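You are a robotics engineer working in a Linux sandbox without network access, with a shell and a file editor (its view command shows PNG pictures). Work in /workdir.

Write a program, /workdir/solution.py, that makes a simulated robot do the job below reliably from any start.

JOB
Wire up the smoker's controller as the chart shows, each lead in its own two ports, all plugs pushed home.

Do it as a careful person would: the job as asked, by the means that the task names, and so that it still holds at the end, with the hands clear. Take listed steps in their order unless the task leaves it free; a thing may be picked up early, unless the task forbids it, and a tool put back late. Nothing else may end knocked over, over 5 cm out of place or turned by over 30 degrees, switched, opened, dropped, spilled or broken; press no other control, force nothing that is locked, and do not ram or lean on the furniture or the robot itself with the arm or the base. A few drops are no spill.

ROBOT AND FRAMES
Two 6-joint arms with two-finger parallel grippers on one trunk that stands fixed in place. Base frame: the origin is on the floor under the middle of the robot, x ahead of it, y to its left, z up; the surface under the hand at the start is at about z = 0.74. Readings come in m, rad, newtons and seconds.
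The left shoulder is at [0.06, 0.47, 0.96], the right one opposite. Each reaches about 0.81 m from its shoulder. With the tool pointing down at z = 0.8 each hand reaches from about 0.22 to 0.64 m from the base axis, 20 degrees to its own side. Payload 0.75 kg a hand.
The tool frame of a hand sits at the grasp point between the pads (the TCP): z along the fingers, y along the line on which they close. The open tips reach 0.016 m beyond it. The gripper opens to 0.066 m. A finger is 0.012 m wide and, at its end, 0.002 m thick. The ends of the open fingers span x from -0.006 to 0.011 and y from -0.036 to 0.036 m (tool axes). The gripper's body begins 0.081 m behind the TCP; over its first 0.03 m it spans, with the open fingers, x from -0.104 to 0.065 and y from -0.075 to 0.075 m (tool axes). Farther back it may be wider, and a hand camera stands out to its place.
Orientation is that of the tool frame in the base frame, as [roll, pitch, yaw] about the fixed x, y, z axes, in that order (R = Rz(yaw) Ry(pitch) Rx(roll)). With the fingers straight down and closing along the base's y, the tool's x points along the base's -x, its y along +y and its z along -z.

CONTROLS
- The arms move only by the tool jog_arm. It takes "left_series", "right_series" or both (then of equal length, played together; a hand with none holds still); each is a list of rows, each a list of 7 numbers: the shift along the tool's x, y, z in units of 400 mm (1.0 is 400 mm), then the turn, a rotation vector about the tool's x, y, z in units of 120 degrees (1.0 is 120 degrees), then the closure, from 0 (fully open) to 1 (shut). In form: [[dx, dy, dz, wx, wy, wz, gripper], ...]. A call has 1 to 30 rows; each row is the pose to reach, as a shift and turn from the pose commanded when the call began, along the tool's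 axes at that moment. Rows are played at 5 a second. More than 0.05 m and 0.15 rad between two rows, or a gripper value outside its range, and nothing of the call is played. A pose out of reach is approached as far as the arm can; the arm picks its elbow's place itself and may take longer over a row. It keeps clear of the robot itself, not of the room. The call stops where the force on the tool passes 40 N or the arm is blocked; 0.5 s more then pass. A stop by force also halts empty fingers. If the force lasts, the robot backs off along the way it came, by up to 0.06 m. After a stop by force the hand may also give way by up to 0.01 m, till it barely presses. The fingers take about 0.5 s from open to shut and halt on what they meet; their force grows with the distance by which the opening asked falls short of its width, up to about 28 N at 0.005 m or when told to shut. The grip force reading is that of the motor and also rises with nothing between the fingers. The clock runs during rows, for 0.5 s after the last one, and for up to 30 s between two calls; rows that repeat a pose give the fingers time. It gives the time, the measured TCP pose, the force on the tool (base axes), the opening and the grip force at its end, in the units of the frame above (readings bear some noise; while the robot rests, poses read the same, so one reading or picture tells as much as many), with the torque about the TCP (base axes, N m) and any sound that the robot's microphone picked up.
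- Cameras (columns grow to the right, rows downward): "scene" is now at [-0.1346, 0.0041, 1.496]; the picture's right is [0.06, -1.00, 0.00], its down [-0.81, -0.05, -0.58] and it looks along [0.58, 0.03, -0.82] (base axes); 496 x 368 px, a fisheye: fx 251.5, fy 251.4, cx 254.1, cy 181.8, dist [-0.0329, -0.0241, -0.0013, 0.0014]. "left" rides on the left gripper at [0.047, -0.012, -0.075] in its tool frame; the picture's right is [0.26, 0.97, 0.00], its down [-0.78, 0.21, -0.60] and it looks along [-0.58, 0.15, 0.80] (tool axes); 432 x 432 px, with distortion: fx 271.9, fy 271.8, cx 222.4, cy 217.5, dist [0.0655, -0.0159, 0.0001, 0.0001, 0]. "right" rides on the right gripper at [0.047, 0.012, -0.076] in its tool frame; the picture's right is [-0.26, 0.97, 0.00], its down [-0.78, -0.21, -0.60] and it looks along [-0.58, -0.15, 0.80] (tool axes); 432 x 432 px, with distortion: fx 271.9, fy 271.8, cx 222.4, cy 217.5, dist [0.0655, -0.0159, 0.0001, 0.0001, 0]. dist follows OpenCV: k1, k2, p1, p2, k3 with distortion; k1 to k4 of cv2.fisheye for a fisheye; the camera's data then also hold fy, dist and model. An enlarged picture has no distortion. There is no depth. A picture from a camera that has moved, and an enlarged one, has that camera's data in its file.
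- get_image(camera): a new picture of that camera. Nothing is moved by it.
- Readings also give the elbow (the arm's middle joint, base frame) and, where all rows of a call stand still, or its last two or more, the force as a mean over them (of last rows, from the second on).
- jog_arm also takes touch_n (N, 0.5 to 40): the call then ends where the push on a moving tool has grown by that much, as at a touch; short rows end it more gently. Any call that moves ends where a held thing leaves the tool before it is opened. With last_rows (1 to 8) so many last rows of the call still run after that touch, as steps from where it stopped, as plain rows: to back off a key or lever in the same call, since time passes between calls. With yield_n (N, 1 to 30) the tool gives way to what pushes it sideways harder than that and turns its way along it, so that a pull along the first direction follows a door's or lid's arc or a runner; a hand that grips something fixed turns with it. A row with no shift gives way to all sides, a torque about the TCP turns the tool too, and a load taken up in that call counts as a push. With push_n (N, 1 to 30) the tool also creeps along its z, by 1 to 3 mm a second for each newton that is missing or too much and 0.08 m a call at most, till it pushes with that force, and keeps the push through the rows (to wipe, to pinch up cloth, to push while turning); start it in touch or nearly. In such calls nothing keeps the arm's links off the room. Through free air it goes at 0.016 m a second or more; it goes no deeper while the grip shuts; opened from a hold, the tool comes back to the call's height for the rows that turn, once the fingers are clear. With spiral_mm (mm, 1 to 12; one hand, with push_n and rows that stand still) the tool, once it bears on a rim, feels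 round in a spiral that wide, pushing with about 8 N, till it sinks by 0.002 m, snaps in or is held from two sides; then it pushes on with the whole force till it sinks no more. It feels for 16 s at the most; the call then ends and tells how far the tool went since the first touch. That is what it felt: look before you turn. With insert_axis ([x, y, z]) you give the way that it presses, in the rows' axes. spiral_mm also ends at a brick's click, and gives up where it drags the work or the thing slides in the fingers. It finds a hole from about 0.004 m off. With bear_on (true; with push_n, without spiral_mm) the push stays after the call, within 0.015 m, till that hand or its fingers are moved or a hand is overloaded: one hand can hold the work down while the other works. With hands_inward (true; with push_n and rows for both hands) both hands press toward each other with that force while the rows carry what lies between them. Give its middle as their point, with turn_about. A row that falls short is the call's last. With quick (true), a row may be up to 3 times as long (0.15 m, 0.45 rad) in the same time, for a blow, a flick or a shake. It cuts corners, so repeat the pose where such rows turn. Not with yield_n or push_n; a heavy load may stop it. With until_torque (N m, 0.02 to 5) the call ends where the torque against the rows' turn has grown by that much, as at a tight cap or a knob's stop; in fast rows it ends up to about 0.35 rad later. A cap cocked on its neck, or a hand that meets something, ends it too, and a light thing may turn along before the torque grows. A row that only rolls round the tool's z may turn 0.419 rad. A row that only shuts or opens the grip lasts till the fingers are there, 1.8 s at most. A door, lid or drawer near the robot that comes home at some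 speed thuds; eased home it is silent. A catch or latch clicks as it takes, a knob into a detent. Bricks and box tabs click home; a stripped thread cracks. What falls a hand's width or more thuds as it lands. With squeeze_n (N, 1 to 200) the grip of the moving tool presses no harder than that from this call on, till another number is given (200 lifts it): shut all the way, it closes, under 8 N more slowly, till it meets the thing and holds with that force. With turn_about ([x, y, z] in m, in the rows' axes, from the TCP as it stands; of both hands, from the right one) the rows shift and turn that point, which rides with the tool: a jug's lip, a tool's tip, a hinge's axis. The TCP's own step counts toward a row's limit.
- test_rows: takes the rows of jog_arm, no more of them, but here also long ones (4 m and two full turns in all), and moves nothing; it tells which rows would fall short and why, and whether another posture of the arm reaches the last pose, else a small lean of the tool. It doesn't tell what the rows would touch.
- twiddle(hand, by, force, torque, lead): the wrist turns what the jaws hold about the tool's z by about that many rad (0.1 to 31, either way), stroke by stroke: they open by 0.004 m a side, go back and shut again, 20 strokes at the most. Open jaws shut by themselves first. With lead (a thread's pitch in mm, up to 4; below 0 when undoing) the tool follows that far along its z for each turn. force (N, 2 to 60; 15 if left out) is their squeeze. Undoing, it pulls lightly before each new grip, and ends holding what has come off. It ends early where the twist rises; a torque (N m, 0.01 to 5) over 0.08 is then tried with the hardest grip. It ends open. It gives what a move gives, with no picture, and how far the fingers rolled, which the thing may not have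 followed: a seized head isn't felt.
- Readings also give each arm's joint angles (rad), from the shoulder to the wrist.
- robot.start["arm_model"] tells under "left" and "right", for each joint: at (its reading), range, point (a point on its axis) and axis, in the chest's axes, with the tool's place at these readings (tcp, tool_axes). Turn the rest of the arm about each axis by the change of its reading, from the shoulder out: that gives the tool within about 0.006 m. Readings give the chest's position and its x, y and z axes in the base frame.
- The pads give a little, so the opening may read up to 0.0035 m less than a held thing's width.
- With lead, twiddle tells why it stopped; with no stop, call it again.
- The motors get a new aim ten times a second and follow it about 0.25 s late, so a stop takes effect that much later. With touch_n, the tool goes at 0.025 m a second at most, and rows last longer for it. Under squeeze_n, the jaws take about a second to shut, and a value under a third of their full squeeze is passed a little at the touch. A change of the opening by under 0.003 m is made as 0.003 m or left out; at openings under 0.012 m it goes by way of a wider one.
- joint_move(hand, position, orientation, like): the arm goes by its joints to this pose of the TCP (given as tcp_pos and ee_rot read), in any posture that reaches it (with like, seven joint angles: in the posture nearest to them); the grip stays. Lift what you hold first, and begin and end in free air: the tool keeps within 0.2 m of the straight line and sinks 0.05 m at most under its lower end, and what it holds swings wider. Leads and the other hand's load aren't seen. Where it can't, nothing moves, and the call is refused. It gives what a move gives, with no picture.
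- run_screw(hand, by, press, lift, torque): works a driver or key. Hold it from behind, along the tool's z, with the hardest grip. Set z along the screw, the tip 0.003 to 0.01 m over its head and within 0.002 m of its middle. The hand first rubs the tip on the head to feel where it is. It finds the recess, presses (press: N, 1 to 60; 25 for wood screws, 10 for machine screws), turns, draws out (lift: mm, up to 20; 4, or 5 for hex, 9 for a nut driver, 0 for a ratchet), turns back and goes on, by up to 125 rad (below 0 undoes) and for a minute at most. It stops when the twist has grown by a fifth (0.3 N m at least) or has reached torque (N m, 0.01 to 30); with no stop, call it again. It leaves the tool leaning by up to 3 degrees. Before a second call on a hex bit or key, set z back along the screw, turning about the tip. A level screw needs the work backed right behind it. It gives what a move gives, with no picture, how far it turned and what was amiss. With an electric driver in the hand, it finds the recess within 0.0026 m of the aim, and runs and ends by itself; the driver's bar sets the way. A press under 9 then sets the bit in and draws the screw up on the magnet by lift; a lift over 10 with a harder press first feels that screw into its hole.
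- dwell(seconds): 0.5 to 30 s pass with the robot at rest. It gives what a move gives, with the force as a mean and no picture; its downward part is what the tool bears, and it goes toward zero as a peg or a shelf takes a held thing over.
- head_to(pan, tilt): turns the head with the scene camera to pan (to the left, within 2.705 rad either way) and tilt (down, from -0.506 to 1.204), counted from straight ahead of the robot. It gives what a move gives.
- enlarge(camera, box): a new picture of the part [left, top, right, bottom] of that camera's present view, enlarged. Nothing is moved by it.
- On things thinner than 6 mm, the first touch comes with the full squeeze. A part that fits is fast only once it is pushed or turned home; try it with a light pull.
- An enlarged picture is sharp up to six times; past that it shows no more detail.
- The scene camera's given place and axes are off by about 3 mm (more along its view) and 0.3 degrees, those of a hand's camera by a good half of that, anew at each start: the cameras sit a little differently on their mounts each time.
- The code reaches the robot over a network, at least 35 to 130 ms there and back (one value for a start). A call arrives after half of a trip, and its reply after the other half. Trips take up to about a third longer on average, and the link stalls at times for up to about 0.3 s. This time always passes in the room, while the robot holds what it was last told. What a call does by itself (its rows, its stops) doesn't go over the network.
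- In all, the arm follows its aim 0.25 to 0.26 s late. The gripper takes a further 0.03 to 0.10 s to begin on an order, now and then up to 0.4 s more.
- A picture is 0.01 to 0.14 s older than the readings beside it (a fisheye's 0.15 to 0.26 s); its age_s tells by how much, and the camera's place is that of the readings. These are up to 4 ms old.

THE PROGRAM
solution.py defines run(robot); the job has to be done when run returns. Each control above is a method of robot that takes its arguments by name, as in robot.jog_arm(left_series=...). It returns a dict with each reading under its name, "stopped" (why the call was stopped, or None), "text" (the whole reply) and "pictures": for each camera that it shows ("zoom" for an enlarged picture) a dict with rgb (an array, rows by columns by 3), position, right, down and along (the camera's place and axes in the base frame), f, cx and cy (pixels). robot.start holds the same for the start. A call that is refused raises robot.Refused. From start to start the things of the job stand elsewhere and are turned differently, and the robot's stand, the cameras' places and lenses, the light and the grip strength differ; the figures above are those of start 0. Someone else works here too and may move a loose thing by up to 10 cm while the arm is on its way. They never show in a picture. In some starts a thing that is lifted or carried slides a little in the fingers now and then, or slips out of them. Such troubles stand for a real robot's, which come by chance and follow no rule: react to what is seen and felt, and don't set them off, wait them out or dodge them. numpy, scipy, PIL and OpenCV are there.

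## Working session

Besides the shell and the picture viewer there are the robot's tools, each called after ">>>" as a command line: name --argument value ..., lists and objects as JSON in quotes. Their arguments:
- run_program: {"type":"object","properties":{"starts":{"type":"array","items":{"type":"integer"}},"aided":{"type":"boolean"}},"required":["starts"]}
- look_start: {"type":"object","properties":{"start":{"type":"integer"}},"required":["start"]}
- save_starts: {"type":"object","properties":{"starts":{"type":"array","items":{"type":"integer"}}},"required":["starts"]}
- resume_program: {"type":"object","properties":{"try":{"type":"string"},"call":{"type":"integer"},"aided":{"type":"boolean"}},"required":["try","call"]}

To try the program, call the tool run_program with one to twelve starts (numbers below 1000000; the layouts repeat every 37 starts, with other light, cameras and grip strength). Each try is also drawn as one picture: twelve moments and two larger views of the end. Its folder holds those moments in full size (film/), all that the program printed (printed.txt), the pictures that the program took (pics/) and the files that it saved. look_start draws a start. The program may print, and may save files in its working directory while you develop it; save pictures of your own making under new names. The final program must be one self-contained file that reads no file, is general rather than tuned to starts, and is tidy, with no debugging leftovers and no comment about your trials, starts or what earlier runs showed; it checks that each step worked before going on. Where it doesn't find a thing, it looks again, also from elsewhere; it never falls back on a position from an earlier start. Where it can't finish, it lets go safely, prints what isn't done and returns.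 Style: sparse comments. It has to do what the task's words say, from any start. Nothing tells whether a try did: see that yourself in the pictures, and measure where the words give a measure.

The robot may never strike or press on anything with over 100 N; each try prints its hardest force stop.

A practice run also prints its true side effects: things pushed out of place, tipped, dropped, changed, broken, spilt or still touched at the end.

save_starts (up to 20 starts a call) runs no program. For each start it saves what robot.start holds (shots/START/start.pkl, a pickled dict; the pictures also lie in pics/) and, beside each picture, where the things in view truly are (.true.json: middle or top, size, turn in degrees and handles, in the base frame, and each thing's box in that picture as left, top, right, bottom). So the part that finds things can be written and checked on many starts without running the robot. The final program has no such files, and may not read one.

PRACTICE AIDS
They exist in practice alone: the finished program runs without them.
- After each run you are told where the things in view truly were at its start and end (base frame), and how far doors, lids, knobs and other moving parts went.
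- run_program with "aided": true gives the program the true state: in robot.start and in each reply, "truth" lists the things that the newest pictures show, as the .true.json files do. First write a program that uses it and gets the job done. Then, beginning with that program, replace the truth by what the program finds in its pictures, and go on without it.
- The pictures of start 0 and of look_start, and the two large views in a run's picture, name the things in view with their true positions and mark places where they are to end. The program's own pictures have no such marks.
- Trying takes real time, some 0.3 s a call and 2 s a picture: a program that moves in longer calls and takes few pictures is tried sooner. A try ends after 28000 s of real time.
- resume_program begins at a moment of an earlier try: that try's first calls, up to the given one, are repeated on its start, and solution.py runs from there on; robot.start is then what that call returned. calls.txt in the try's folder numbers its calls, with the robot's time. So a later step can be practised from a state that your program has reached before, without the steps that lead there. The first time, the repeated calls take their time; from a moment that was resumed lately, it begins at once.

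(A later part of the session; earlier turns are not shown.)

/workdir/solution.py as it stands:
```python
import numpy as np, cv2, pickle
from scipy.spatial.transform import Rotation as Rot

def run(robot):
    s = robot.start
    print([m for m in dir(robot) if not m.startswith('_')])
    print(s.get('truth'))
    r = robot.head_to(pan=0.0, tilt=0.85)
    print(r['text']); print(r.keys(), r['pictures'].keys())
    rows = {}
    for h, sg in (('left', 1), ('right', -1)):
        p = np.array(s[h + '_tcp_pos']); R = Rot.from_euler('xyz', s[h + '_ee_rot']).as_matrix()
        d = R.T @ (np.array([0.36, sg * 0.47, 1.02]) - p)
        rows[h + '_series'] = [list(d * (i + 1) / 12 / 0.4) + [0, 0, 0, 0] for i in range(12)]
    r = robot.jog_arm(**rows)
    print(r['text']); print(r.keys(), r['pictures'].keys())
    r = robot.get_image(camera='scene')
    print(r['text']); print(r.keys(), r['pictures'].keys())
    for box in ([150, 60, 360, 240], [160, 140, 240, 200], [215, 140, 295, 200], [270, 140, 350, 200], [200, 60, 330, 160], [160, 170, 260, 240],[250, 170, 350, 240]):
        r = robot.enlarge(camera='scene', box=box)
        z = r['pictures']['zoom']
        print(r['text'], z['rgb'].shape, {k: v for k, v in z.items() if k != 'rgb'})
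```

View /workdir/pics/m.png

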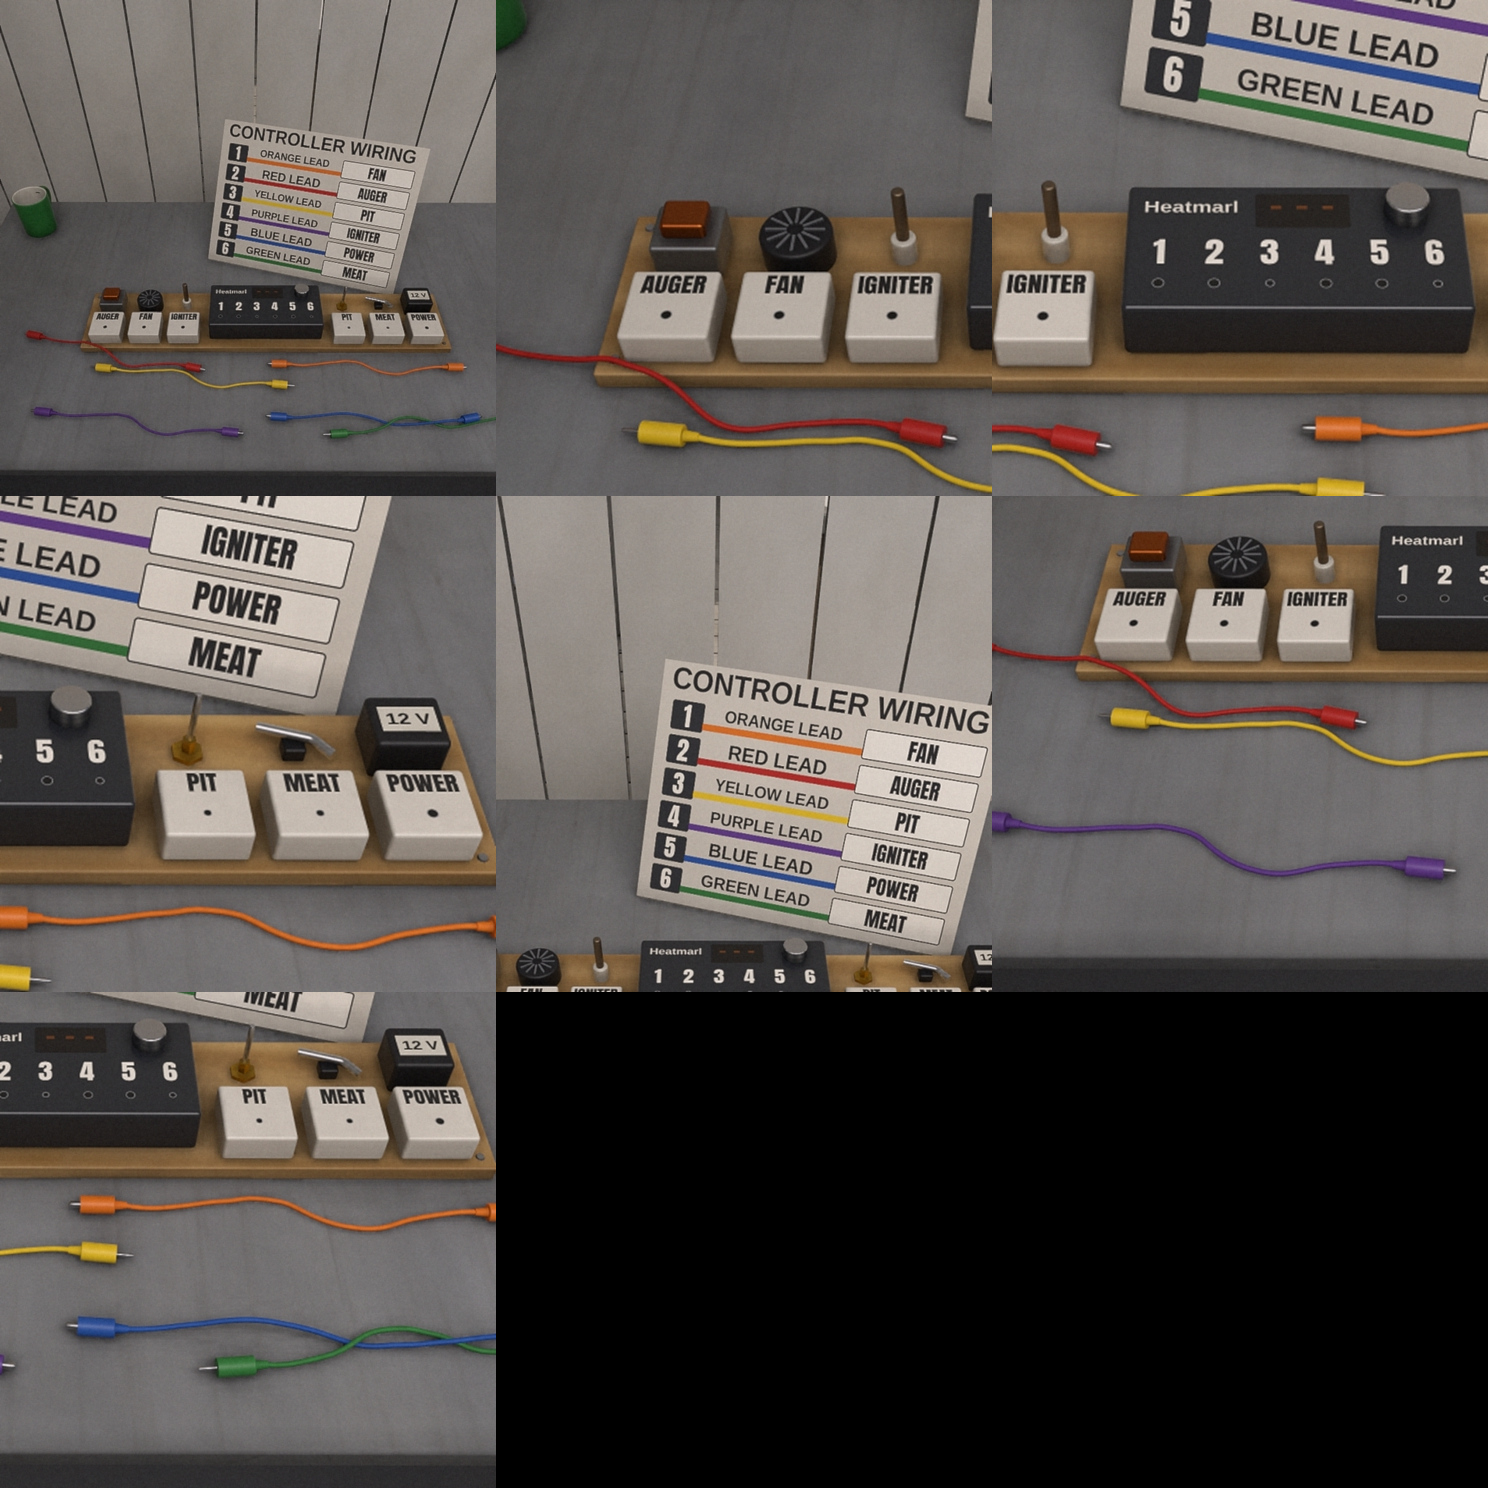

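View /workdir/runs/003_start0/film.png

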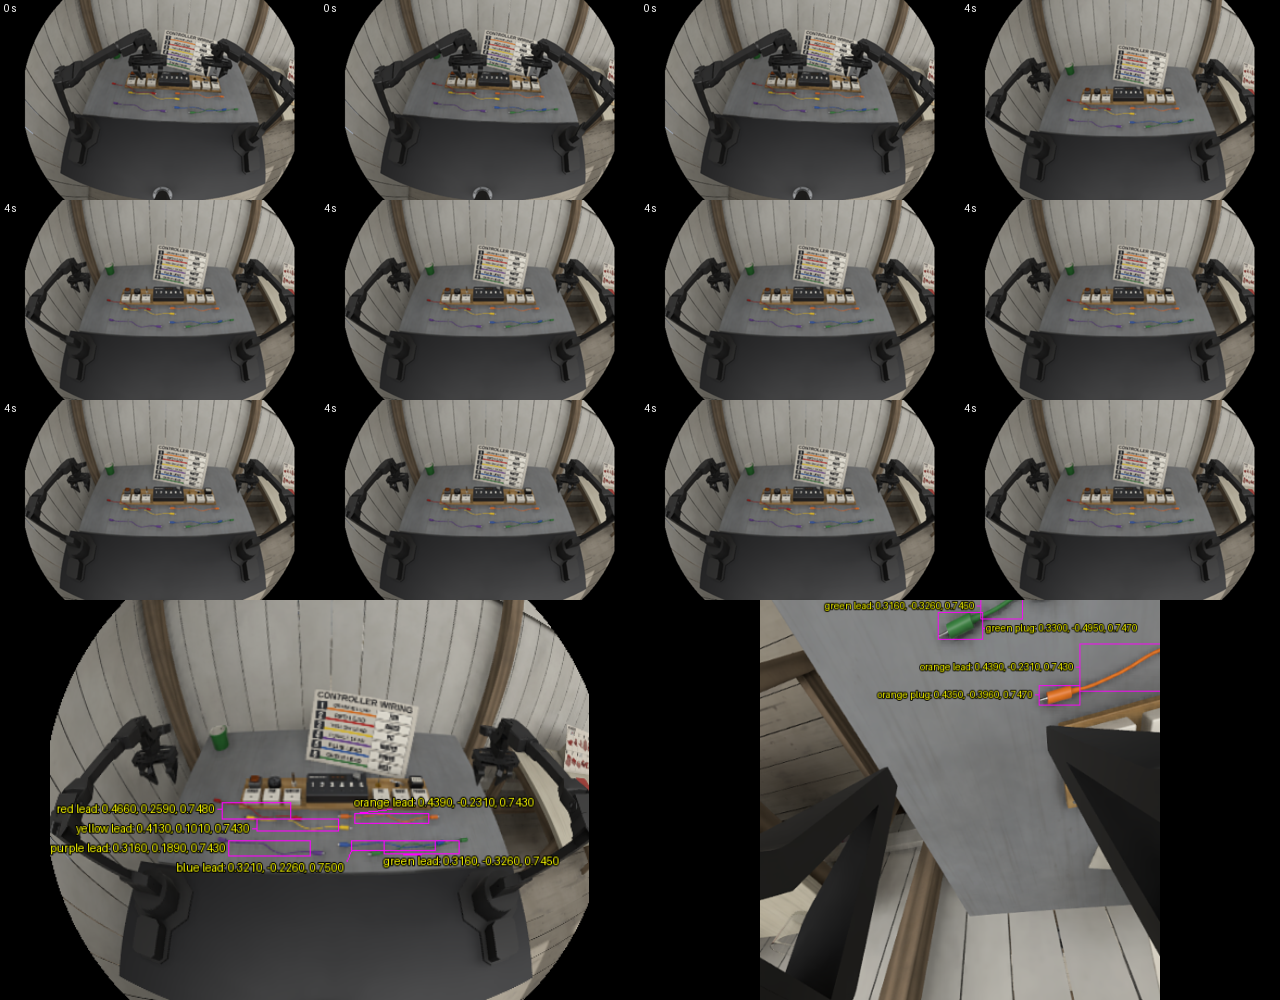

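```bash
mkdir -p /workdir/dev; cd /workdir/dev; cat > kin.py <<'EOF'
import numpy as np, cv2, time
from scipy.spatial.transform import Rotation as Rot

SIDE = {'left': 1.0, 'right': -1.0}
OTHER = {'left': 'right', 'right': 'left'}
UP = np.array([0.0, 0.0, 1.0])
Q_LOW = np.array([-3.054, -1.815, 0.035, -3.054, -1.832, -3.054])
Q_HIGH = np.array([3.054, 1.221, 3.106, 3.054, 2.199, 3.054])
UPPER, FORE, HAND = np.hypot(0.06, 0.3), 0.3, 0.1998
TOOL0 = np.array([[0.0, 0, 1], [0, 1, 0], [-1, 0, 0]])


def unit(v):
    return np.asarray(v, float) / (np.linalg.norm(v) + 1e-12)


def rx(a):
    c, s = np.cos(a), np.sin(a)
    return np.array([[1, 0, 0], [0, c, -s], [0, s, c]])


def ry(a):
    c, s = np.cos(a), np.sin(a)
    return np.array([[c, 0, s], [0, 1, 0], [-s, 0, c]])


def rz(a):
    c, s = np.cos(a), np.sin(a)
    return np.array([[c, -s, 0], [s, c, 0], [0, 0, 1]])


def rotm(v):
    return cv2.Rodrigues(np.asarray(v, float))[0]


def rotv(R):
    return Rot.from_matrix(R).as_rotvec()


def pose(R, p):
    T = np.eye(4)
    T[:3, :3], T[:3, 3] = R, p
    return T


def inv(T):
    return pose(T[:3, :3].T, -T[:3, :3].T @ T[:3, 3])


def apply(T, pts):
    return np.asarray(pts, float) @ T[:3, :3].T + T[:3, 3]


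def shoulder(hand):
    return np.array([0.06, 0.47 * SIDE[hand], 0.96])


def links(hand, q):
    s = -SIDE[hand]
    R = rz(s * q[0]) @ ry(q[1])
    elbow = shoulder(hand) + R @ [0.06, 0, 0.3]
    R = R @ ry(q[2] - np.pi / 2)
    wrist = elbow + R[:, 0] * FORE
    R = R @ rx(s * q[3]) @ ry(q[4]) @ rx(s * q[5])
    return elbow, wrist, pose(R @ TOOL0, wrist + R[:, 0] * HAND)


def fk(hand, q):
    return links(hand, q)[2]


def ik_all(hand, T):
    s = -SIDE[hand]
    w = T[:3, 3] - HAND * T[:3, 2] - shoulder(hand)
    d = np.linalg.norm(w)
    if not 0.12 < d < UPPER + FORE - 1e-4:
        return []
    head = np.arctan2(w[1], w[0])
    lean = np.arctan2(np.hypot(w[0], w[1]), w[2]) - np.arccos((d * d + UPPER ** 2 - FORE ** 2) / (2 * d * UPPER))
    bend = np.pi - np.arccos((UPPER ** 2 + FORE ** 2 - d * d) / (2 * UPPER * FORE))
    q1, q2 = lean - np.arctan2(0.06, 0.3), bend + np.arctan2(0.06, 0.3)
    M = (rz(head) @ ry(q1 + q2 - np.pi / 2)).T @ T[:3, :3] @ TOOL0.T
    out = []
    for k in (1, -1):
        b = k * np.arccos(np.clip(M[0, 0], -1, 1))
        out.append(np.array([s * head, q1, q2, s * np.arctan2(k * M[1, 0], -k * M[2, 0]), b,
                             s * np.arctan2(k * M[0, 1], k * M[0, 2])]))
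    return out


def margin(q):
    return min((q - Q_LOW).min(), (Q_HIGH - q).min())
EOF
python3 -c "
from kin import *
import pickle
for s in range(4):
    d=pickle.load(open(f'../shots/{s}/start.pkl','rb'))
    for h in SIDE:
        q=np.delete(d[h+'_joint angles'],2)
        T=fk(h,q); T0=pose(Rot.from_euler('xyz',d[h+'_ee_rot']).as_matrix(), d[h+'_tcp_pos'])
        print(np.round(T[:3,3]-T0[:3,3],4), np.round(rotv(T[:3,:3].T@T0[:3,:3]),3), np.round(ik_all(h,T0)[0]-q,3))
    for h in SIDE:
        c=d['pictures'][h]; T0=pose(Rot.from_euler('xyz',d[h+'_ee_rot']).as_matrix(), d[h+'_tcp_pos'])
        C=pose(np.array([c['right'],c['down'],c['along']]).T,c['position'])
        print(h,np.round(inv(T0)@C,4)[:3].tolist(), c['f'],c['cx'],c['cy'],c['dist'])
    c=d['pictures']['scene']; print(c['f'],c['cx'],c['cy'],c['dist'], c['position'], d['head pan, tilt'])
"; cd ..; python3 - <<'EOF'
import json,glob
for s in range(12):
    th={}
    for f in glob.glob(f'/workdir/shots/{s}/pics/*.true.json'):
        for t in json.load(open(f))['things']:
            th[(t['name'],tuple(t['centre']))]=t
    print(s, '; '.join(f"{k[0].split()[0][:3]} {k[1][0]:.2f},{k[1][1]:.2f},{k[1][2]:.3f} {t.get('yaw')}" for k,t in sorted(th.items()) if 'plug' in k[0]), [k[0] for k in th if 'plug' not in k[0] and 'lead' not in k[0]])
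EOF
```

```text
[-0.0004 -0.0003 -0.0003] [ 0.    -0.001 -0.   ] [-0.001 -0.001  0.    -0.001  0.    -0.001]
[-0.      0.0009 -0.0003] [ 0.    -0.002  0.004] [-0.001 -0.003  0.003 -0.002 -0.001  0.004]
left [[0.2565, -0.7751, -0.5774, 0.0467], [0.9666, 0.2047, 0.1547, -0.0121], [-0.0018, -0.5978, 0.8016, -0.0756]] 271.9 222.4 217.5 [ 0.0655 -0.0159  0.0001  0.0001  0.    ]
right [[-0.2547, -0.776, -0.5771, 0.047], [0.9671, -0.2058, -0.1502, 0.0123], [-0.0023, -0.5963, 0.8027, -0.0763]] 271.9 222.4 217.5 [ 0.0655 -0.0159  0.0001  0.0001  0.    ]
251.5 254.1 181.8 [-0.0329 -0.0241 -0.0013  0.0014] [-0.1346  0.0041  1.496 ] [0.056, 0.955]
[-0.0005 -0.0002  0.0001] [ 0.001 -0.002 -0.002] [-0.001 -0.001  0.002 -0.001 -0.003  0.001]
[0.0006 0.0004 0.0001] [ 0.002 -0.     0.   ] [ 0.001 -0.002  0.003 -0.001 -0.     0.002]
left [[0.2537, -0.7758, -0.5777, 0.0475], [0.9673, 0.2041, 0.1507, -0.0122], [0.0009, -0.597, 0.8022, -0.0758]] 271.9 222.4 217.5 [ 0.0655 -0.0159  0.0001  0.0001  0.    ]
right [[-0.2567, -0.7754, -0.5769, 0.0472], [0.9665, -0.2054, -0.154, 0.0128], [0.0009, -0.5971, 0.8022, -0.0763]] 271.9 222.4 217.5 [ 0.0655 -0.0159  0.0001  0.0001  0.    ]
251.5 254.1 181.8 [-0.0329 -0.0241 -0.0013  0.0014] [-0.1274 -0.0232  1.512 ] [-0.283, 0.75]
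[ 0.      0.0001 -0.0003] [ 0.001 -0.001 -0.   ] [ 0.    -0.001  0.    -0.    -0.001  0.   ]
[ 0.0002  0.0007 -0.    ] [-0.    -0.002  0.002] [-0.    -0.004  0.005 -0.001 -0.003  0.002]
left [[0.2556, -0.7753, -0.5775, 0.0474], [0.9667, 0.204, 0.1542, -0.013], [-0.0018, -0.5977, 0.8017, -0.0753]] 271.9 222.4 217.5 [ 0.0655 -0.0159  0.0001  0.0001  0.    ]
right [[-0.2562, -0.7758, -0.5765, 0.0475], [0.9665, -0.2055, -0.1531, 0.0125], [0.0002, -0.5964, 0.8027, -0.0761]] 271.9 222.4 217.5 [ 0.0655 -0.0159  0.0001  0.0001  0.    ]
251.5 254.1 181.8 [-0.0329 -0.0241 -0.0013  0.0014] [-0.1368 -0.0024  1.4934] [-0.033, 0.99]
[ 0.0001 -0.      0.0001] [ 0.    -0.001 -0.001] [ 0.    -0.001  0.002 -0.001 -0.002  0.002]
[ 0.0004  0.0003 -0.0002] [-0.001 -0.     0.   ] [-0.    -0.002  0.002  0.    -0.001  0.   ]
left [[0.2557, -0.7765, -0.576, 0.0472], [0.9668, 0.2049, 0.1529, -0.012], [-0.0008, -0.5959, 0.8031, -0.0756]] 271.9 222.4 217.5 [ 0.0655 -0.0159  0.0001  0.0001  0.    ]
right [[-0.2561, -0.7758, -0.5767, 0.0472], [0.9667, -0.206, -0.1521, 0.013], [-0.0007, -0.5964, 0.8027, -0.0762]] 271.9 222.4 217.5 [ 0.0655 -0.0159  0.0001  0.0001  0.    ]
251.5 254.1 181.8 [-0.0329 -0.0241 -0.0013  0.0014] [-0.1397 -0.006   1.4905] [-0.091, 1.033]
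0 blu 0.33,-0.06,0.747 -4.0; gre 0.29,-0.16,0.747 5.0; gre 0.33,-0.49,0.747 -177.0; ora 0.43,-0.40,0.747 2.0; ora 0.44,-0.07,0.747 9.0; pur 0.30,0.03,0.747 -4.0; pur 0.34,0.35,0.747 3.0; red 0.43,0.10,0.747 165.0; yel 0.40,-0.07,0.747 -3.0; yel 0.43,0.27,0.747 3.0 []
1 gre 0.28,-0.09,0.747 9.0; gre 0.32,-0.42,0.747 12.0; ora 0.38,-0.42,0.747 -2.0; ora 0.44,-0.09,0.747 1.0; pur 0.31,0.08,0.747 -3.0; pur 0.35,0.41,0.747 3.0; red 0.47,0.13,0.747 2.0; red 0.47,0.46,0.747 1.0; yel 0.33,0.01,0.747 -11.0; yel 0.41,0.34,0.747 -4.0 []
2 blu 0.36,-0.37,0.747 -3.0; blu 0.45,-0.05,0.747 -11.0; gre 0.31,-0.33,0.747 12.0; ora 0.41,-0.12,0.748 -150.0; pur 0.40,0.51,0.747 14.0; pur 0.43,0.18,0.747 8.0; red 0.35,0.07,0.747 6.0; red 0.35,0.40,0.747 4.0; yel 0.44,0.09,0.747 0.0; yel 0.45,0.42,0.747 0.0 []
3 blu 0.32,-0.15,0.747 20.0; gre 0.30,-0.41,0.747 13.0; ora 0.41,-0.35,0.747 -6.0; ora 0.45,-0.02,0.748 -177.0; pur 0.40,0.23,0.747 -170.0; pur 0.46,-0.09,0.747 17.0; red 0.34,0.37,0.747 6.0; red 0.36,0.03,0.747 9.0; yel 0.43,0.40,0.747 13.0; yel 0.46,0.06,0.747 7.0 []
4 blu 0.28,-0.39,0.747 149.0; blu 0.32,-0.06,0.747 -4.0; gre 0.39,-0.34,0.747 6.0; gre 0.40,-0.01,0.747 4.0; ora 0.39,-0.12,0.748 -149.0; pur 0.30,0.40,0.747 6.0; pur 0.38,0.08,0.747 31.0; red 0.39,0.47,0.747 -164.0; red 0.47,0.14,0.747 10.0; yel 0.30,0.09,0.748 162.0 []
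5 blu 0.34,-0.34,0.747 143.0; blu 0.41,-0.01,0.747 -10.0; gre 0.29,-0.48,0.747 12.0; ora 0.43,-0.14,0.747 16.0; pur 0.29,0.33,0.747 7.0; red 0.34,0.40,0.747 11.0; red 0.38,0.07,0.747 13.0; yel 0.40,0.30,0.747 21.0; yel 0.46,-0.03,0.747 14.0 []
6 blu 0.29,-0.14,0.747 -3.0; gre 0.24,-0.37,0.747 11.0; ora 0.34,-0.39,0.747 -7.0; ora 0.40,-0.06,0.747 0.0; pur 0.26,0.40,0.747 31.0; pur 0.38,0.09,0.747 25.0; red 0.28,0.32,0.747 7.0; red 0.30,-0.01,0.747 10.0; yel 0.35,-0.08,0.747 -1.0; yel 0.37,0.25,0.747 1.0 []
7 blu 0.23,-0.04,0.747 14.0; gre 0.24,-0.53,0.747 12.0; ora 0.36,-0.16,0.747 13.0; ora 0.42,-0.49,0.747 -174.0; pur 0.26,0.38,0.747 10.0; pur 0.26,0.05,0.747 4.0; red 0.37,0.37,0.747 6.0; red 0.38,0.04,0.747 9.0; yel 0.29,-0.04,0.747 -4.0; yel 0.33,0.30,0.747 3.0 []
8 blu 0.30,-0.13,0.747 18.0; gre 0.21,-0.34,0.747 -2.0; ora 0.31,0.04,0.747 25.0; ora 0.40,-0.28,0.747 19.0; pur 0.23,0.42,0.747 16.0; pur 0.26,0.09,0.747 9.0; red 0.31,0.40,0.747 -179.0; red 0.41,0.09,0.747 23.0; yel 0.35,0.06,0.747 1.0; yel 0.38,0.39,0.747 1.0 []
9 blu 0.46,-0.18,0.747 -3.0; gre 0.29,-0.09,0.747 6.0; gre 0.30,-0.43,0.747 9.0; ora 0.46,-0.42,0.747 157.0; ora 0.47,-0.09,0.747 0.0; pur 0.34,0.37,0.747 -1.0; red 0.33,-0.01,0.747 0.0; red 0.37,0.32,0.747 -3.0; yel 0.41,0.06,0.747 1.0; yel 0.43,0.40,0.747 8.0 []
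10 gre 0.27,-0.47,0.747 178.0; gre 0.31,-0.15,0.747 4.0; ora 0.40,-0.44,0.747 -1.0; ora 0.42,-0.11,0.747 6.0; pur 0.29,0.03,0.747 -12.0; pur 0.38,0.35,0.747 -5.0; red 0.37,0.05,0.747 -12.0; red 0.46,0.37,0.747 -9.0; yel 0.33,0.32,0.747 -179.0; yel 0.39,-0.02,0.747 11.0 []
11 blu 0.48,-0.22,0.748 3.0; gre 0.32,-0.15,0.747 8.0; gre 0.35,-0.48,0.747 11.0; ora 0.42,-0.43,0.747 129.0; pur 0.33,0.30,0.747 14.0; pur 0.35,-0.03,0.747 7.0; red 0.42,0.28,0.747 2.0; red 0.43,-0.05,0.748 -163.0; yel 0.39,-0.13,0.747 -14.0; yel 0.49,0.19,0.747 -11.0 []
```

```bash
cd /workdir/dev; cat > base.py <<'EOF'

class Cam:
    def __init__(self, pic):
        self.rgb = pic['rgb']
        self.T = pose(np.array([pic['right'], pic['down'], pic['along']], float).T, np.array(pic['position'], float))
        self.K = np.array([[pic['f'], 0, pic['cx']], [0, pic.get('fy', pic['f']), pic['cy']], [0, 0, 1.0]])
        self.dist = np.array(pic['dist'], float) if pic.get('dist') is not None else np.zeros(5)
        self.fish = pic.get('model') == 'fisheye'


class Bot:
    def __init__(self, robot):
        self.robot = robot
        self.r = robot.start
        self.grip = {'left': 0.0, 'right': 0.0}
        self.log = []

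    def take(self, r):
        if 'left_tcp_pos' in r:
            self.r = r
        return r

    def T(self, h):
        return pose(Rot.from_euler('xyz', self.r[h + '_ee_rot']).as_matrix(), self.r[h + '_tcp_pos'])

    def q(self, h):
        return np.delete(np.array(self.r[h + '_joint angles'], float), 2)

    def play(self, paths, **opts):
        n = max(len(p) for p in paths.values())
        base = {h: self.T(h) for h in paths}
        for i in range(0, n, 30):
            args = {}
            for h, p in paths.items():
                p = (list(p) + [p[-1]] * n)[:n][i:i + 30]
                rel = [inv(base[h]) @ T for T in p]
                args[h + '_series'] = [[*map(float, D[:3, 3] / 0.4), *map(float, rotv(D[:3, :3]) / 2.0944), float(self.grip[h])] for D in rel]
                base[h] = p[-1]
            r = self.take(self.robot.jog_arm(**args, **opts))
            if r['stopped']:
                break
        return r

    def line(self, A, B, step=0.04, turn=0.13):
        w = rotv(B[:3, :3] @ A[:3, :3].T)
        d = B[:3, 3] - A[:3, 3]
        n = int(max(np.linalg.norm(d) / step, np.linalg.norm(w) / turn)) + 1
        return [pose(rotm(w * k / n) @ A[:3, :3], A[:3, 3] + d * k / n) for k in range(1, n + 1)]

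    def jpath(self, h, qa, qb):
        Ts = [fk(h, qa + (qb - qa) * t) for t in np.linspace(0, 1, 41)]
        dp = max(np.linalg.norm(a[:3, 3] - b[:3, 3]) for a, b in zip(Ts, Ts[1:])) * 40
        dw = max(np.linalg.norm(rotv(a[:3, :3].T @ b[:3, :3])) for a, b in zip(Ts, Ts[1:])) * 40
        n = int(max(dp / 0.042, dw / 0.135, np.abs(qb - qa).max() / 0.2)) + 1
        return [fk(h, qa + (qb - qa) * k / n) for k in range(1, n + 1)]

    def near(self, h, T, q):
        c = [x for x in ik_all(h, T) if margin(x) > 0]
        return min(c, key=lambda x: np.abs(x - q).sum()) if c else None

    def go(self, h, T, **k):
        return self.play({h: self.line(self.T(h), T)}, **k)

    def jgo(self, h, T, **k):
        return self.play({h: self.jpath(h, self.q(h), self.near(h, T, self.q(h)))}, **k)

    def pic(self, cam, box=None, tag=''):
        r = self.robot.get_image(camera=cam) if box is None else self.robot.enlarge(camera=cam, box=[float(b) for b in box])
        p = r['pictures'][cam if box is None else 'zoom']
        self.log.append(dict(tag=tag, cam=cam, box=box, pic=p, r={k: v for k, v in self.r.items() if k != 'pictures'}, truth=r.get('truth')))
        return p

    def save(self):
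        import pickle
        pickle.dump(self.log, open('log.pkl', 'wb'))


def frame(z, x, p):
    z = unit(z)
    x = unit(np.asarray(x, float) - z * np.dot(x, z))
    return pose(np.array([x, np.cross(z, x), z]).T, p)


def proj_fish(pic, pts):
    c = Cam(pic)
    return cv2.fisheye.projectPoints(apply(inv(c.T), np.reshape(pts, (-1, 3))).reshape(-1, 1, 3), np.zeros(3), np.zeros(3), c.K, c.dist)[0].reshape(-1, 2)
EOF
cat > e1.py <<'EOF'

def run(robot):
    b = Bot(robot)
    b.take(robot.head_to(pan=0.0, tilt=0.85))
    b.go('left', frame([0, 0, -1], [-1, 0, 0], [0.36, 0.47, 1.02]))
    sc = b.pic('scene')
    along = np.array(sc['along']); 
    P = np.array([0.3, 0.0, 1.0])
    view = unit(P - sc['position'])
    up = np.cross([0, -1, 0], view); up = up * np.sign(up[2])
    for name, x in (('side', -up), ('camside', -view), ('side2', up), ('back', view)):
        T = frame([0, 1, 0], x, P)
        q = b.near('right', T, b.q('right'))
        print(name, q)
        r = b.jgo('right', T)
        print(r['stopped'], np.round(b.T('right')[:3, 3] - P, 4), np.round(rotv(b.T('right')[:3, :3] @ T[:3, :3].T), 3), b.q('right'))
        for g in (0.0, 0.8):
            b.grip['right'] = g
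            r = b.play({'right': [b.T('right')] * 4})
            print(r['right_gripper_width'])
            u = proj_fish(sc, P + [0, -0.1, 0])[0]
            b.pic('scene', [u[0] - 60, u[1] - 60, u[0] + 60, u[1] + 60], name)
    print(r['text'])
    b.pic('right')
    b.save()
EOF
cat kin.py base.py e1.py > ../solution.py
```

```text
(no output)
```

>>> run_program --starts '[0]'

```text
start 0: the program ran to its end; ended at 36 s after 25 calls; force stops 0; side effects: none; picture: runs/004_start0/film.png
truly, at the start (base frame, m): red lead middle [0.466, 0.259, 0.748]; red plug middle [0.433, 0.097, 0.747], turned 165.0 degrees; orange lead middle [0.439, -0.231, 0.743]; orange plug middle [0.442, -0.065, 0.747], turned 9.0 degrees; orange plug middle [0.435, -0.396, 0.747], turned 2.0 degrees; purple lead middle [0.316, 0.189, 0.743]; purple plug middle [0.335, 0.354, 0.747], turned 3.0 degrees; purple plug middle [0.296, 0.025, 0.747], turned -4.0 degrees; yellow lead middle [0.413, 0.101, 0.743]; yellow plug middle [0.432, 0.268, 0.747], turned 3.0 degrees; yellow plug middle [0.395, -0.066, 0.747], turned -3.0 degrees; green lead middle [0.316, -0.326, 0.745]; green plug middle [0.294, -0.158, 0.747], turned 5.0 degrees; green plug middle [0.33, -0.495, 0.747], turned -177.0 degrees; blue lead middle [0.321, -0.226, 0.75]; blue plug middle [0.327, -0.059, 0.747], turned -4.0 degrees
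truly, at the end (base frame, m): red lead middle [0.466, 0.259, 0.748]; red plug middle [0.433, 0.097, 0.747], turned 165.0 degrees; orange lead middle [0.439, -0.231, 0.743]; orange plug middle [0.442, -0.065, 0.747], turned 9.0 degrees; purple lead middle [0.316, 0.189, 0.743]; purple plug middle [0.335, 0.354, 0.747], turned 3.0 degrees; purple plug middle [0.296, 0.025, 0.747], turned -4.0 degrees; yellow lead middle [0.413, 0.101, 0.743]; yellow plug middle [0.432, 0.268, 0.747], turned 3.0 degrees; yellow plug middle [0.395, -0.066, 0.747], turned -3.0 degrees; green lead middle [0.316, -0.326, 0.745]; green plug middle [0.294, -0.158, 0.747], turned 5.0 degrees; blue lead middle [0.321, -0.226, 0.75]; blue plug middle [0.327, -0.059, 0.747], turned -4.0 degrees
side [ 0.84452165  0.34896212  2.05195106 -0.87750973 -1.0419834   1.41134308]
None [0.004  0.0007 0.0079] [ 0.001 -0.016 -0.011] [ 0.841  0.335  2.039 -0.883 -1.021  1.415]
0.066
0.0127
camside [ 0.84452165  0.34896212  2.05195106 -0.87750973 -1.0419834   2.98213941]
None [-0.0004 -0.0001  0.0002] [ 0.002 -0.007 -0.004] [ 0.846  0.349  2.053 -0.871 -1.042  2.971]
0.066
0.0127
side2 [ 0.84452165  0.34896212  2.05195106 -0.87750973 -1.0419834  -1.73024957]
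None [-0.001  -0.0003 -0.0032] [-0.002  0.007  0.002] [ 0.846  0.356  2.054 -0.876 -1.045 -1.73 ]
0.066
0.0127
back [ 0.84452165  0.34896212  2.05195106 -0.87750973 -1.0419834  -0.15945324]
None [-0.0004 -0.0002 -0.0034] [-0.003 -0.004  0.002] [ 0.845  0.356  2.053 -0.876 -1.044 -0.169]
0.066
0.013
time: 36.1
left_tcp_pos: [0.3587, 0.4691, 1.0196]
left_ee_rot: [-3.122, -0.002, 3.14]
left_force: [-0.4, -0.1, 0.0]
left_mean force: [-0.07, -0.21, -0.02]
left_ft_torque: [0.03, 0.06, 0.05]
left_gripper_width: 0.066
left_gripper_force: 0.0
left_joint angles: [-0.01, -0.187, 0.0, 1.913, 0.019, 1.417, -0.016]
left_elbow: [0.063, 0.4701, 1.2661]
right_tcp_pos: [0.2996, 0.0001, 0.9961]
right_ee_rot: [-1.579, 0.869, -0.005]
right_force: [-1.2, -1.3, -1.5]
right_mean force: [-1.28, -0.44, -0.76]
right_ft_torque: [0.12, 0.03, 0.0]
right_gripper_width: 0.013
right_gripper_force: 0.0
right_joint angles: [0.845, 0.356, 0.0, 2.051, -0.878, -1.04, -0.161]
right_elbow: [0.1669, -0.3499, 1.2199]
right joints allow a turn about the tool's z of: [3.142, -2.793]
chest position: [0.0001, 0.0001, 0.9598]
chest axes: [[1.0, 0.0, 0.0], [0.0, 1.0, 0.0], [0.0, 0.0, 1.0]]
head pan, tilt: [0.002, 0.85]
```

```bash
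cd /workdir; cat > dev/mont.py <<'EOF'
import sys, cv2, glob, numpy as np
def mont(ims, cols=3, size=496, out='/workdir/pics/m.png', labels=None):
    o=[]
    for i,im in enumerate(ims):
        s=size/max(im.shape[:2]); im=cv2.resize(im,None,fx=s,fy=s,interpolation=cv2.INTER_AREA if s<1 else cv2.INTER_CUBIC)
        c=np.zeros((size,size,3),np.uint8); c[:im.shape[0],:im.shape[1]]=im[:size,:size]
        if labels: cv2.putText(c,str(labels[i]),(4,16),0,0.5,(0,255,255),1,cv2.LINE_AA)
        o.append(c)
    while len(o)%cols: o.append(np.zeros_like(o[0]))
    cv2.imwrite(out,np.vstack([np.hstack(o[i:i+cols]) for i in range(0,len(o),cols)]))
if __name__=='__main__':
    run=glob.glob(f'/workdir/runs/{sys.argv[1]}*')[0]
    f=sorted(glob.glob(run+'/pics/*.png'))
    if len(sys.argv)>2 and sys.argv[2]!='all':
        sel=sys.argv[2]
        if '-' in sel:
            a,b=map(int,sel.split('-')); f=[x for x in f if a<=int(x.split('/')[-1].split('_')[0])<=b]
        else:
            n=set(map(int,sel.split(','))); f=[x for x in f if int(x.split('/')[-1].split('_')[0]) in n]
    cols=int(sys.argv[3]) if len(sys.argv)>3 else 3
    size=int(sys.argv[4]) if len(sys.argv)>4 else 496
    mont([cv2.imread(x) for x in f],cols,size,labels=[x.split('/')[-1][:-4] for x in f])
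EOF
python3 dev/mont.py 004 4-30; ls runs/004*
```

```text
calls.txt
film
film.png
log.pkl
pics
printed.txt
solution.py
```

View /workdir/pics/m.png

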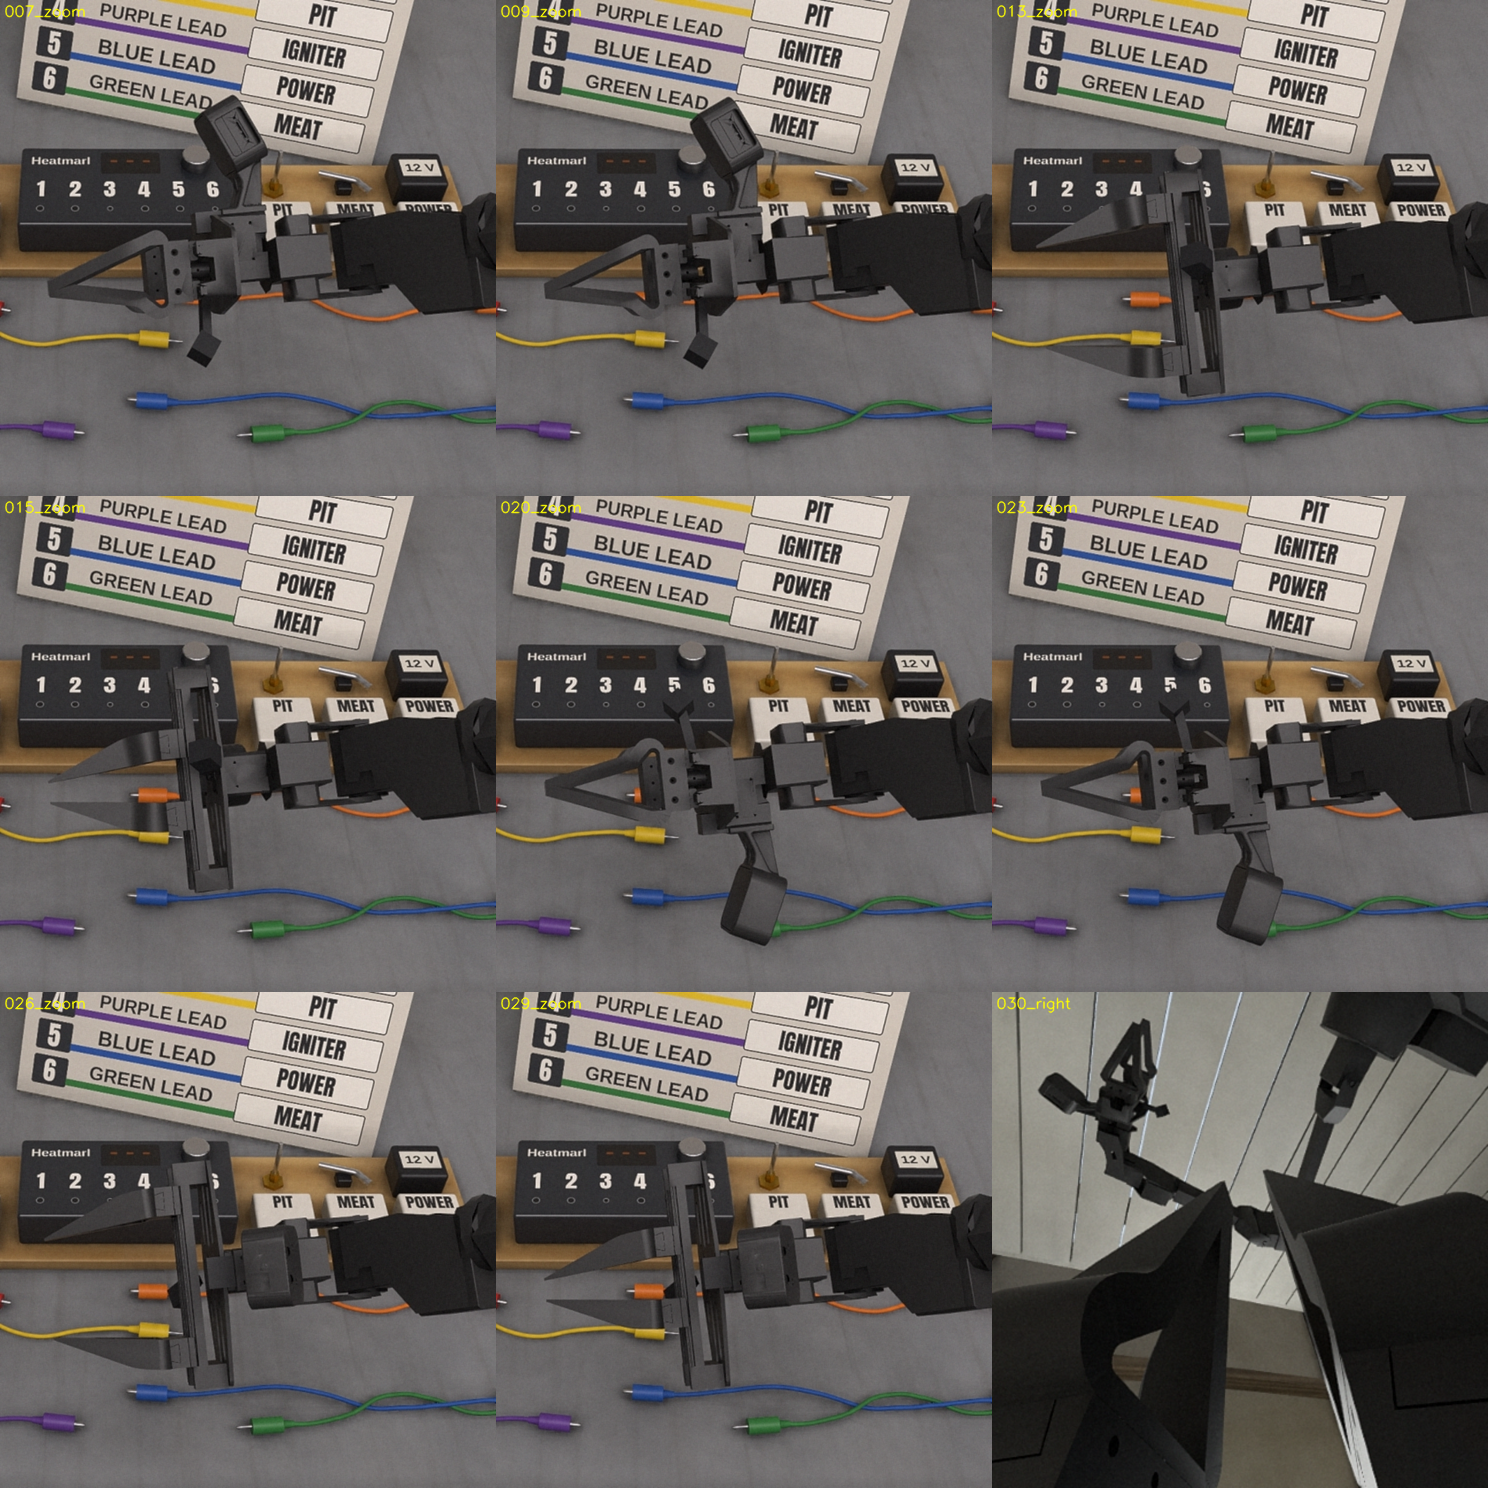

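```bash
cd /workdir/dev; cat > t.py <<'EOF'
exec(open('kin.py').read()); exec(open('base.py').read())
import pickle
L=pickle.load(open('../runs/004_start0/log.pkl','rb'))
outs=[]
for i,ax in ((2,0),(8,1)):
    e=L[i]; c=Cam(e['pic']); r=e['r']
    T=pose(Rot.from_euler('xyz',r['right_ee_rot']).as_matrix(), r['right_tcp_pos'])
    s=4000
    Z,X=np.meshgrid(np.arange(0.03,-0.24,-1/s),np.arange(-0.13,0.1,1/s)[:,] )
    P=np.zeros(Z.shape+(3,)); P[...,2]=Z; P[...,ax]=X
    pc=apply(inv(c.T)@T,P.reshape(-1,3)); uv=(pc@c.K.T); uv=(uv[:,:2]/uv[:,2:]).reshape(Z.shape+(2,)).astype(np.float32)
    im=cv2.remap(c.rgb,uv[...,0],uv[...,1],cv2.INTER_CUBIC)[...,::-1]
    im=(255*(im/255.)**0.6).astype(np.uint8).copy()
    for z in np.arange(0.02,-0.24,-0.02):
        u=int((0.03-z)*s); cv2.line(im,(u,0),(u,im.shape[0]),(0,255,255) if abs(z)<1e-6 else (0,160,0),1); cv2.putText(im,'%d'%round(z*1000),(u+2,12),0,0.4,(0,0,255))
    for x in np.arange(-0.12,0.1,0.02):
        v=int((x+0.13)*s); cv2.line(im,(0,v),(im.shape[1],v),(0,255,255) if abs(x)<1e-6 else (0,160,0),1); cv2.putText(im,'%d'%round(x*1000),(2,v-2),0,0.4,(0,0,255))
    outs.append(im if ax==0 else im[160:-40])
cv2.imwrite('../pics/m.png',np.vstack(outs))
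EOF
python3 t.py
```

```text
(no output)
```

View /workdir/pics/m.png

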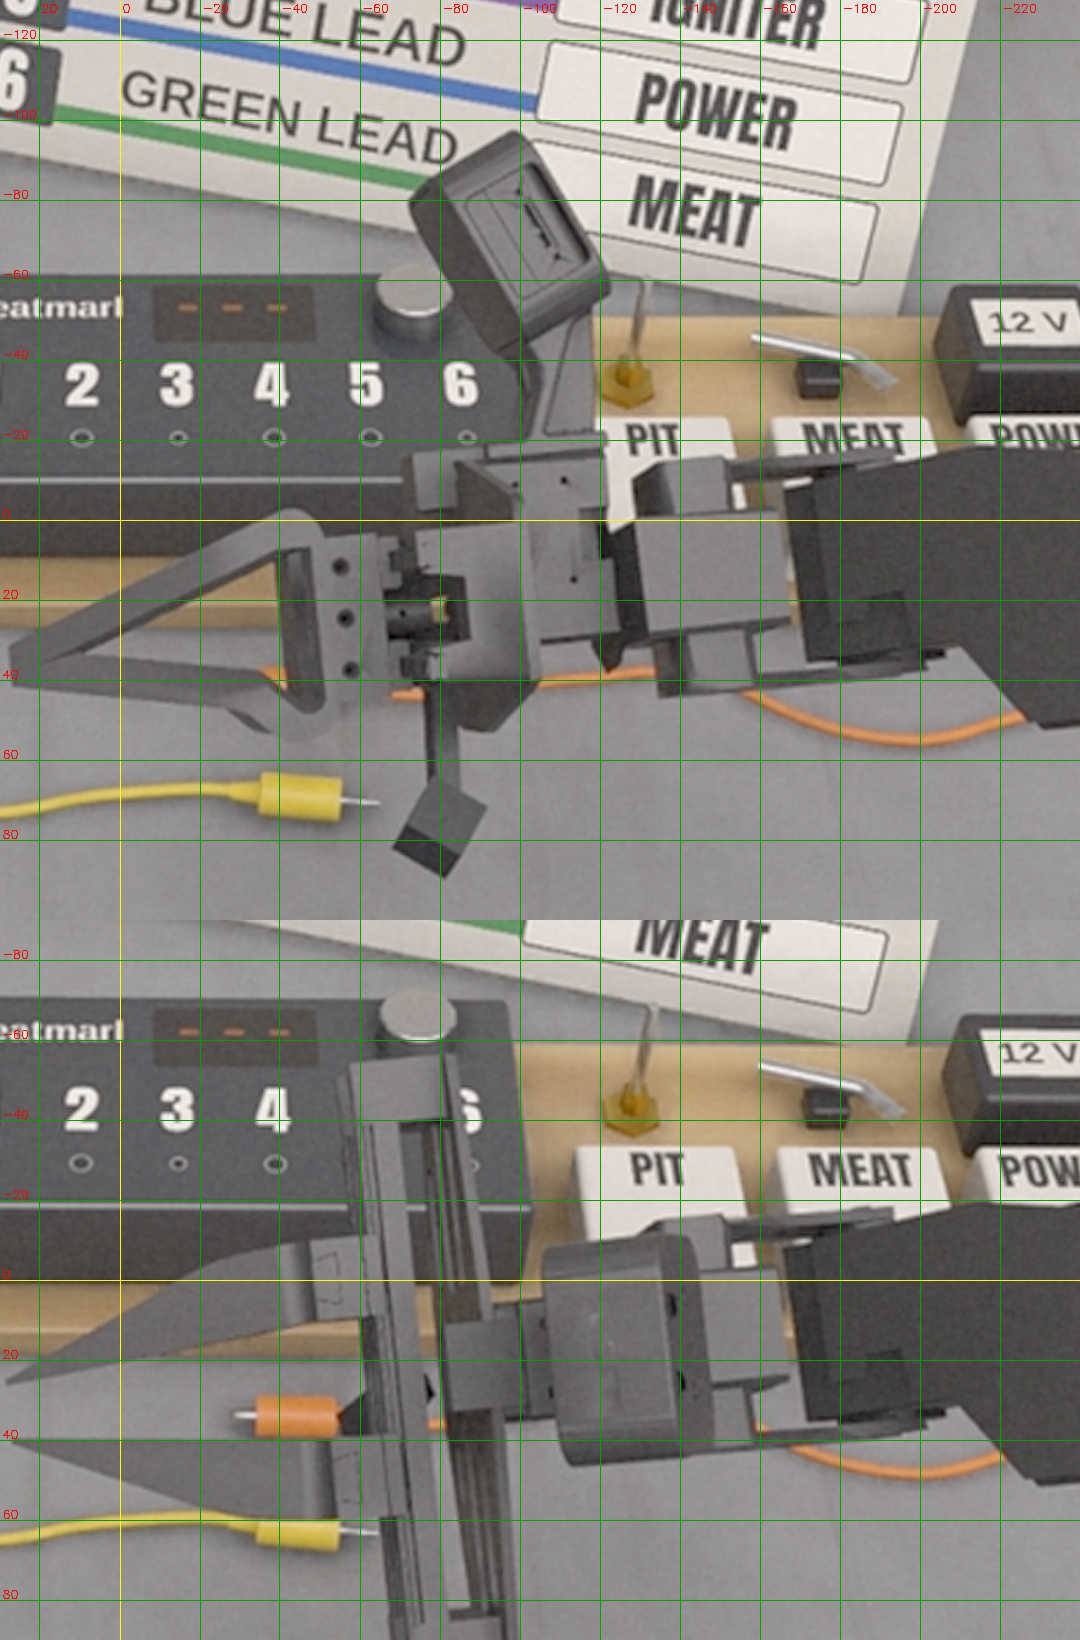

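```bash
cd /workdir/dev; cat > e2.py <<'EOF'

def tool_lean(p, az, tilt, cam_down=True):
    # az: horizontal direction in which the fingers point
    hdir = np.array([np.cos(az), np.sin(az), 0])
    z = hdir * np.sin(tilt) - UP * np.cos(tilt)
    x = -hdir * np.cos(tilt) - UP * np.sin(tilt)
    return frame(z, x if cam_down else -x, p)


def run(robot):
    b = Bot(robot)
    b.take(robot.head_to(pan=0.0, tilt=0.85))
    home = {h: frame([0, 0, -1], [-1, 0, 0], [0.34, 0.47 * SIDE[h], 1.0]) for h in SIDE}
    b.play({h: b.line(b.T(h), home[h]) for h in SIDE})
    sc = b.pic('scene')
    for y in (0.22, 0.1, -0.03, -0.15, -0.27):
        u = proj_fish(sc, [0.55, y, 0.79])[0]
        b.pic('scene', [u[0] - 38, u[1] - 38, u[0] + 38, u[1] + 38], 'board')
    d = np.radians
    for h in SIDE:
        s = SIDE[h]; y0 = -0.03
        views = [((0.45, 0.20, 0.92), -30, 20, True), ((0.47, 0.12, 0.90), -40, 30, True), ((0.50, 0.08, 0.88), -45, 45, True),
                 ((0.49, 0.20, 0.88), 0, 45, True), ((0.50, 0.25, 0.88), -20, 45, True), ((0.50, 0.10, 0.88), -65, 45, True),
                 ((0.48, 0.18, 0.88), 25, 45, True), ((0.43, 0.20, 0.95), 0, 0, True)]
        views += [((0.50, 0.15, 0.93), -90, 10, False), ((0.52, 0.15, 0.92), -90, 40, False), ((0.52, 0.08, 0.90), -70, 40, False), ((0.52, 0.15, 0.93), -20, 40, False),
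                  ((0.5, 0.30, 0.92), 90, 10, False), ((0.5, 0.30, 0.92), 80, 40, False), ((0.52, 0.25, 0.92), 45, 40, False)]
        for k, (p, az, tilt, down) in enumerate(views):
            T = tool_lean([p[0], y0 + s * p[1], p[2]], s * d(az), d(tilt), down)
            q = b.near(h, T, b.q(h))
            if q is None:
                print(h, k, 'unreachable'); continue
            path = b.jpath(h, b.q(h), q)
            if min(P[2, 3] for P in path) < 0.87 or max(P[0, 3] for P in path) > 0.56 or np.abs(q - b.q(h)).max() > 2.0:
                b.jgo(h, pose(b.T(h)[:3, :3], [0.42, 0.25 * s, 1.0]))
                T2 = pose(T[:3, :3], [0.42, 0.25 * s, 1.0])
                b.jgo(h, T2)
            r = b.jgo(h, T)
            print(h, k, r['stopped'], np.round(b.T(h)[:3, 3] - T[:3, 3], 4), np.round(rotv(b.T(h)[:3, :3] @ T[:3, :3].T), 3), b.q(h))
            b.take(robot.dwell(seconds=0.5))
            b.pic(h, None, 'view%d' % k)
        b.jgo(h, pose(b.T(h)[:3, :3], [0.42, 0.3 * s, 1.0]))
        b.jgo(h, home[h])
    b.save()
EOF
cat kin.py base.py e2.py > ../solution.py
```

```text
(no output)
```

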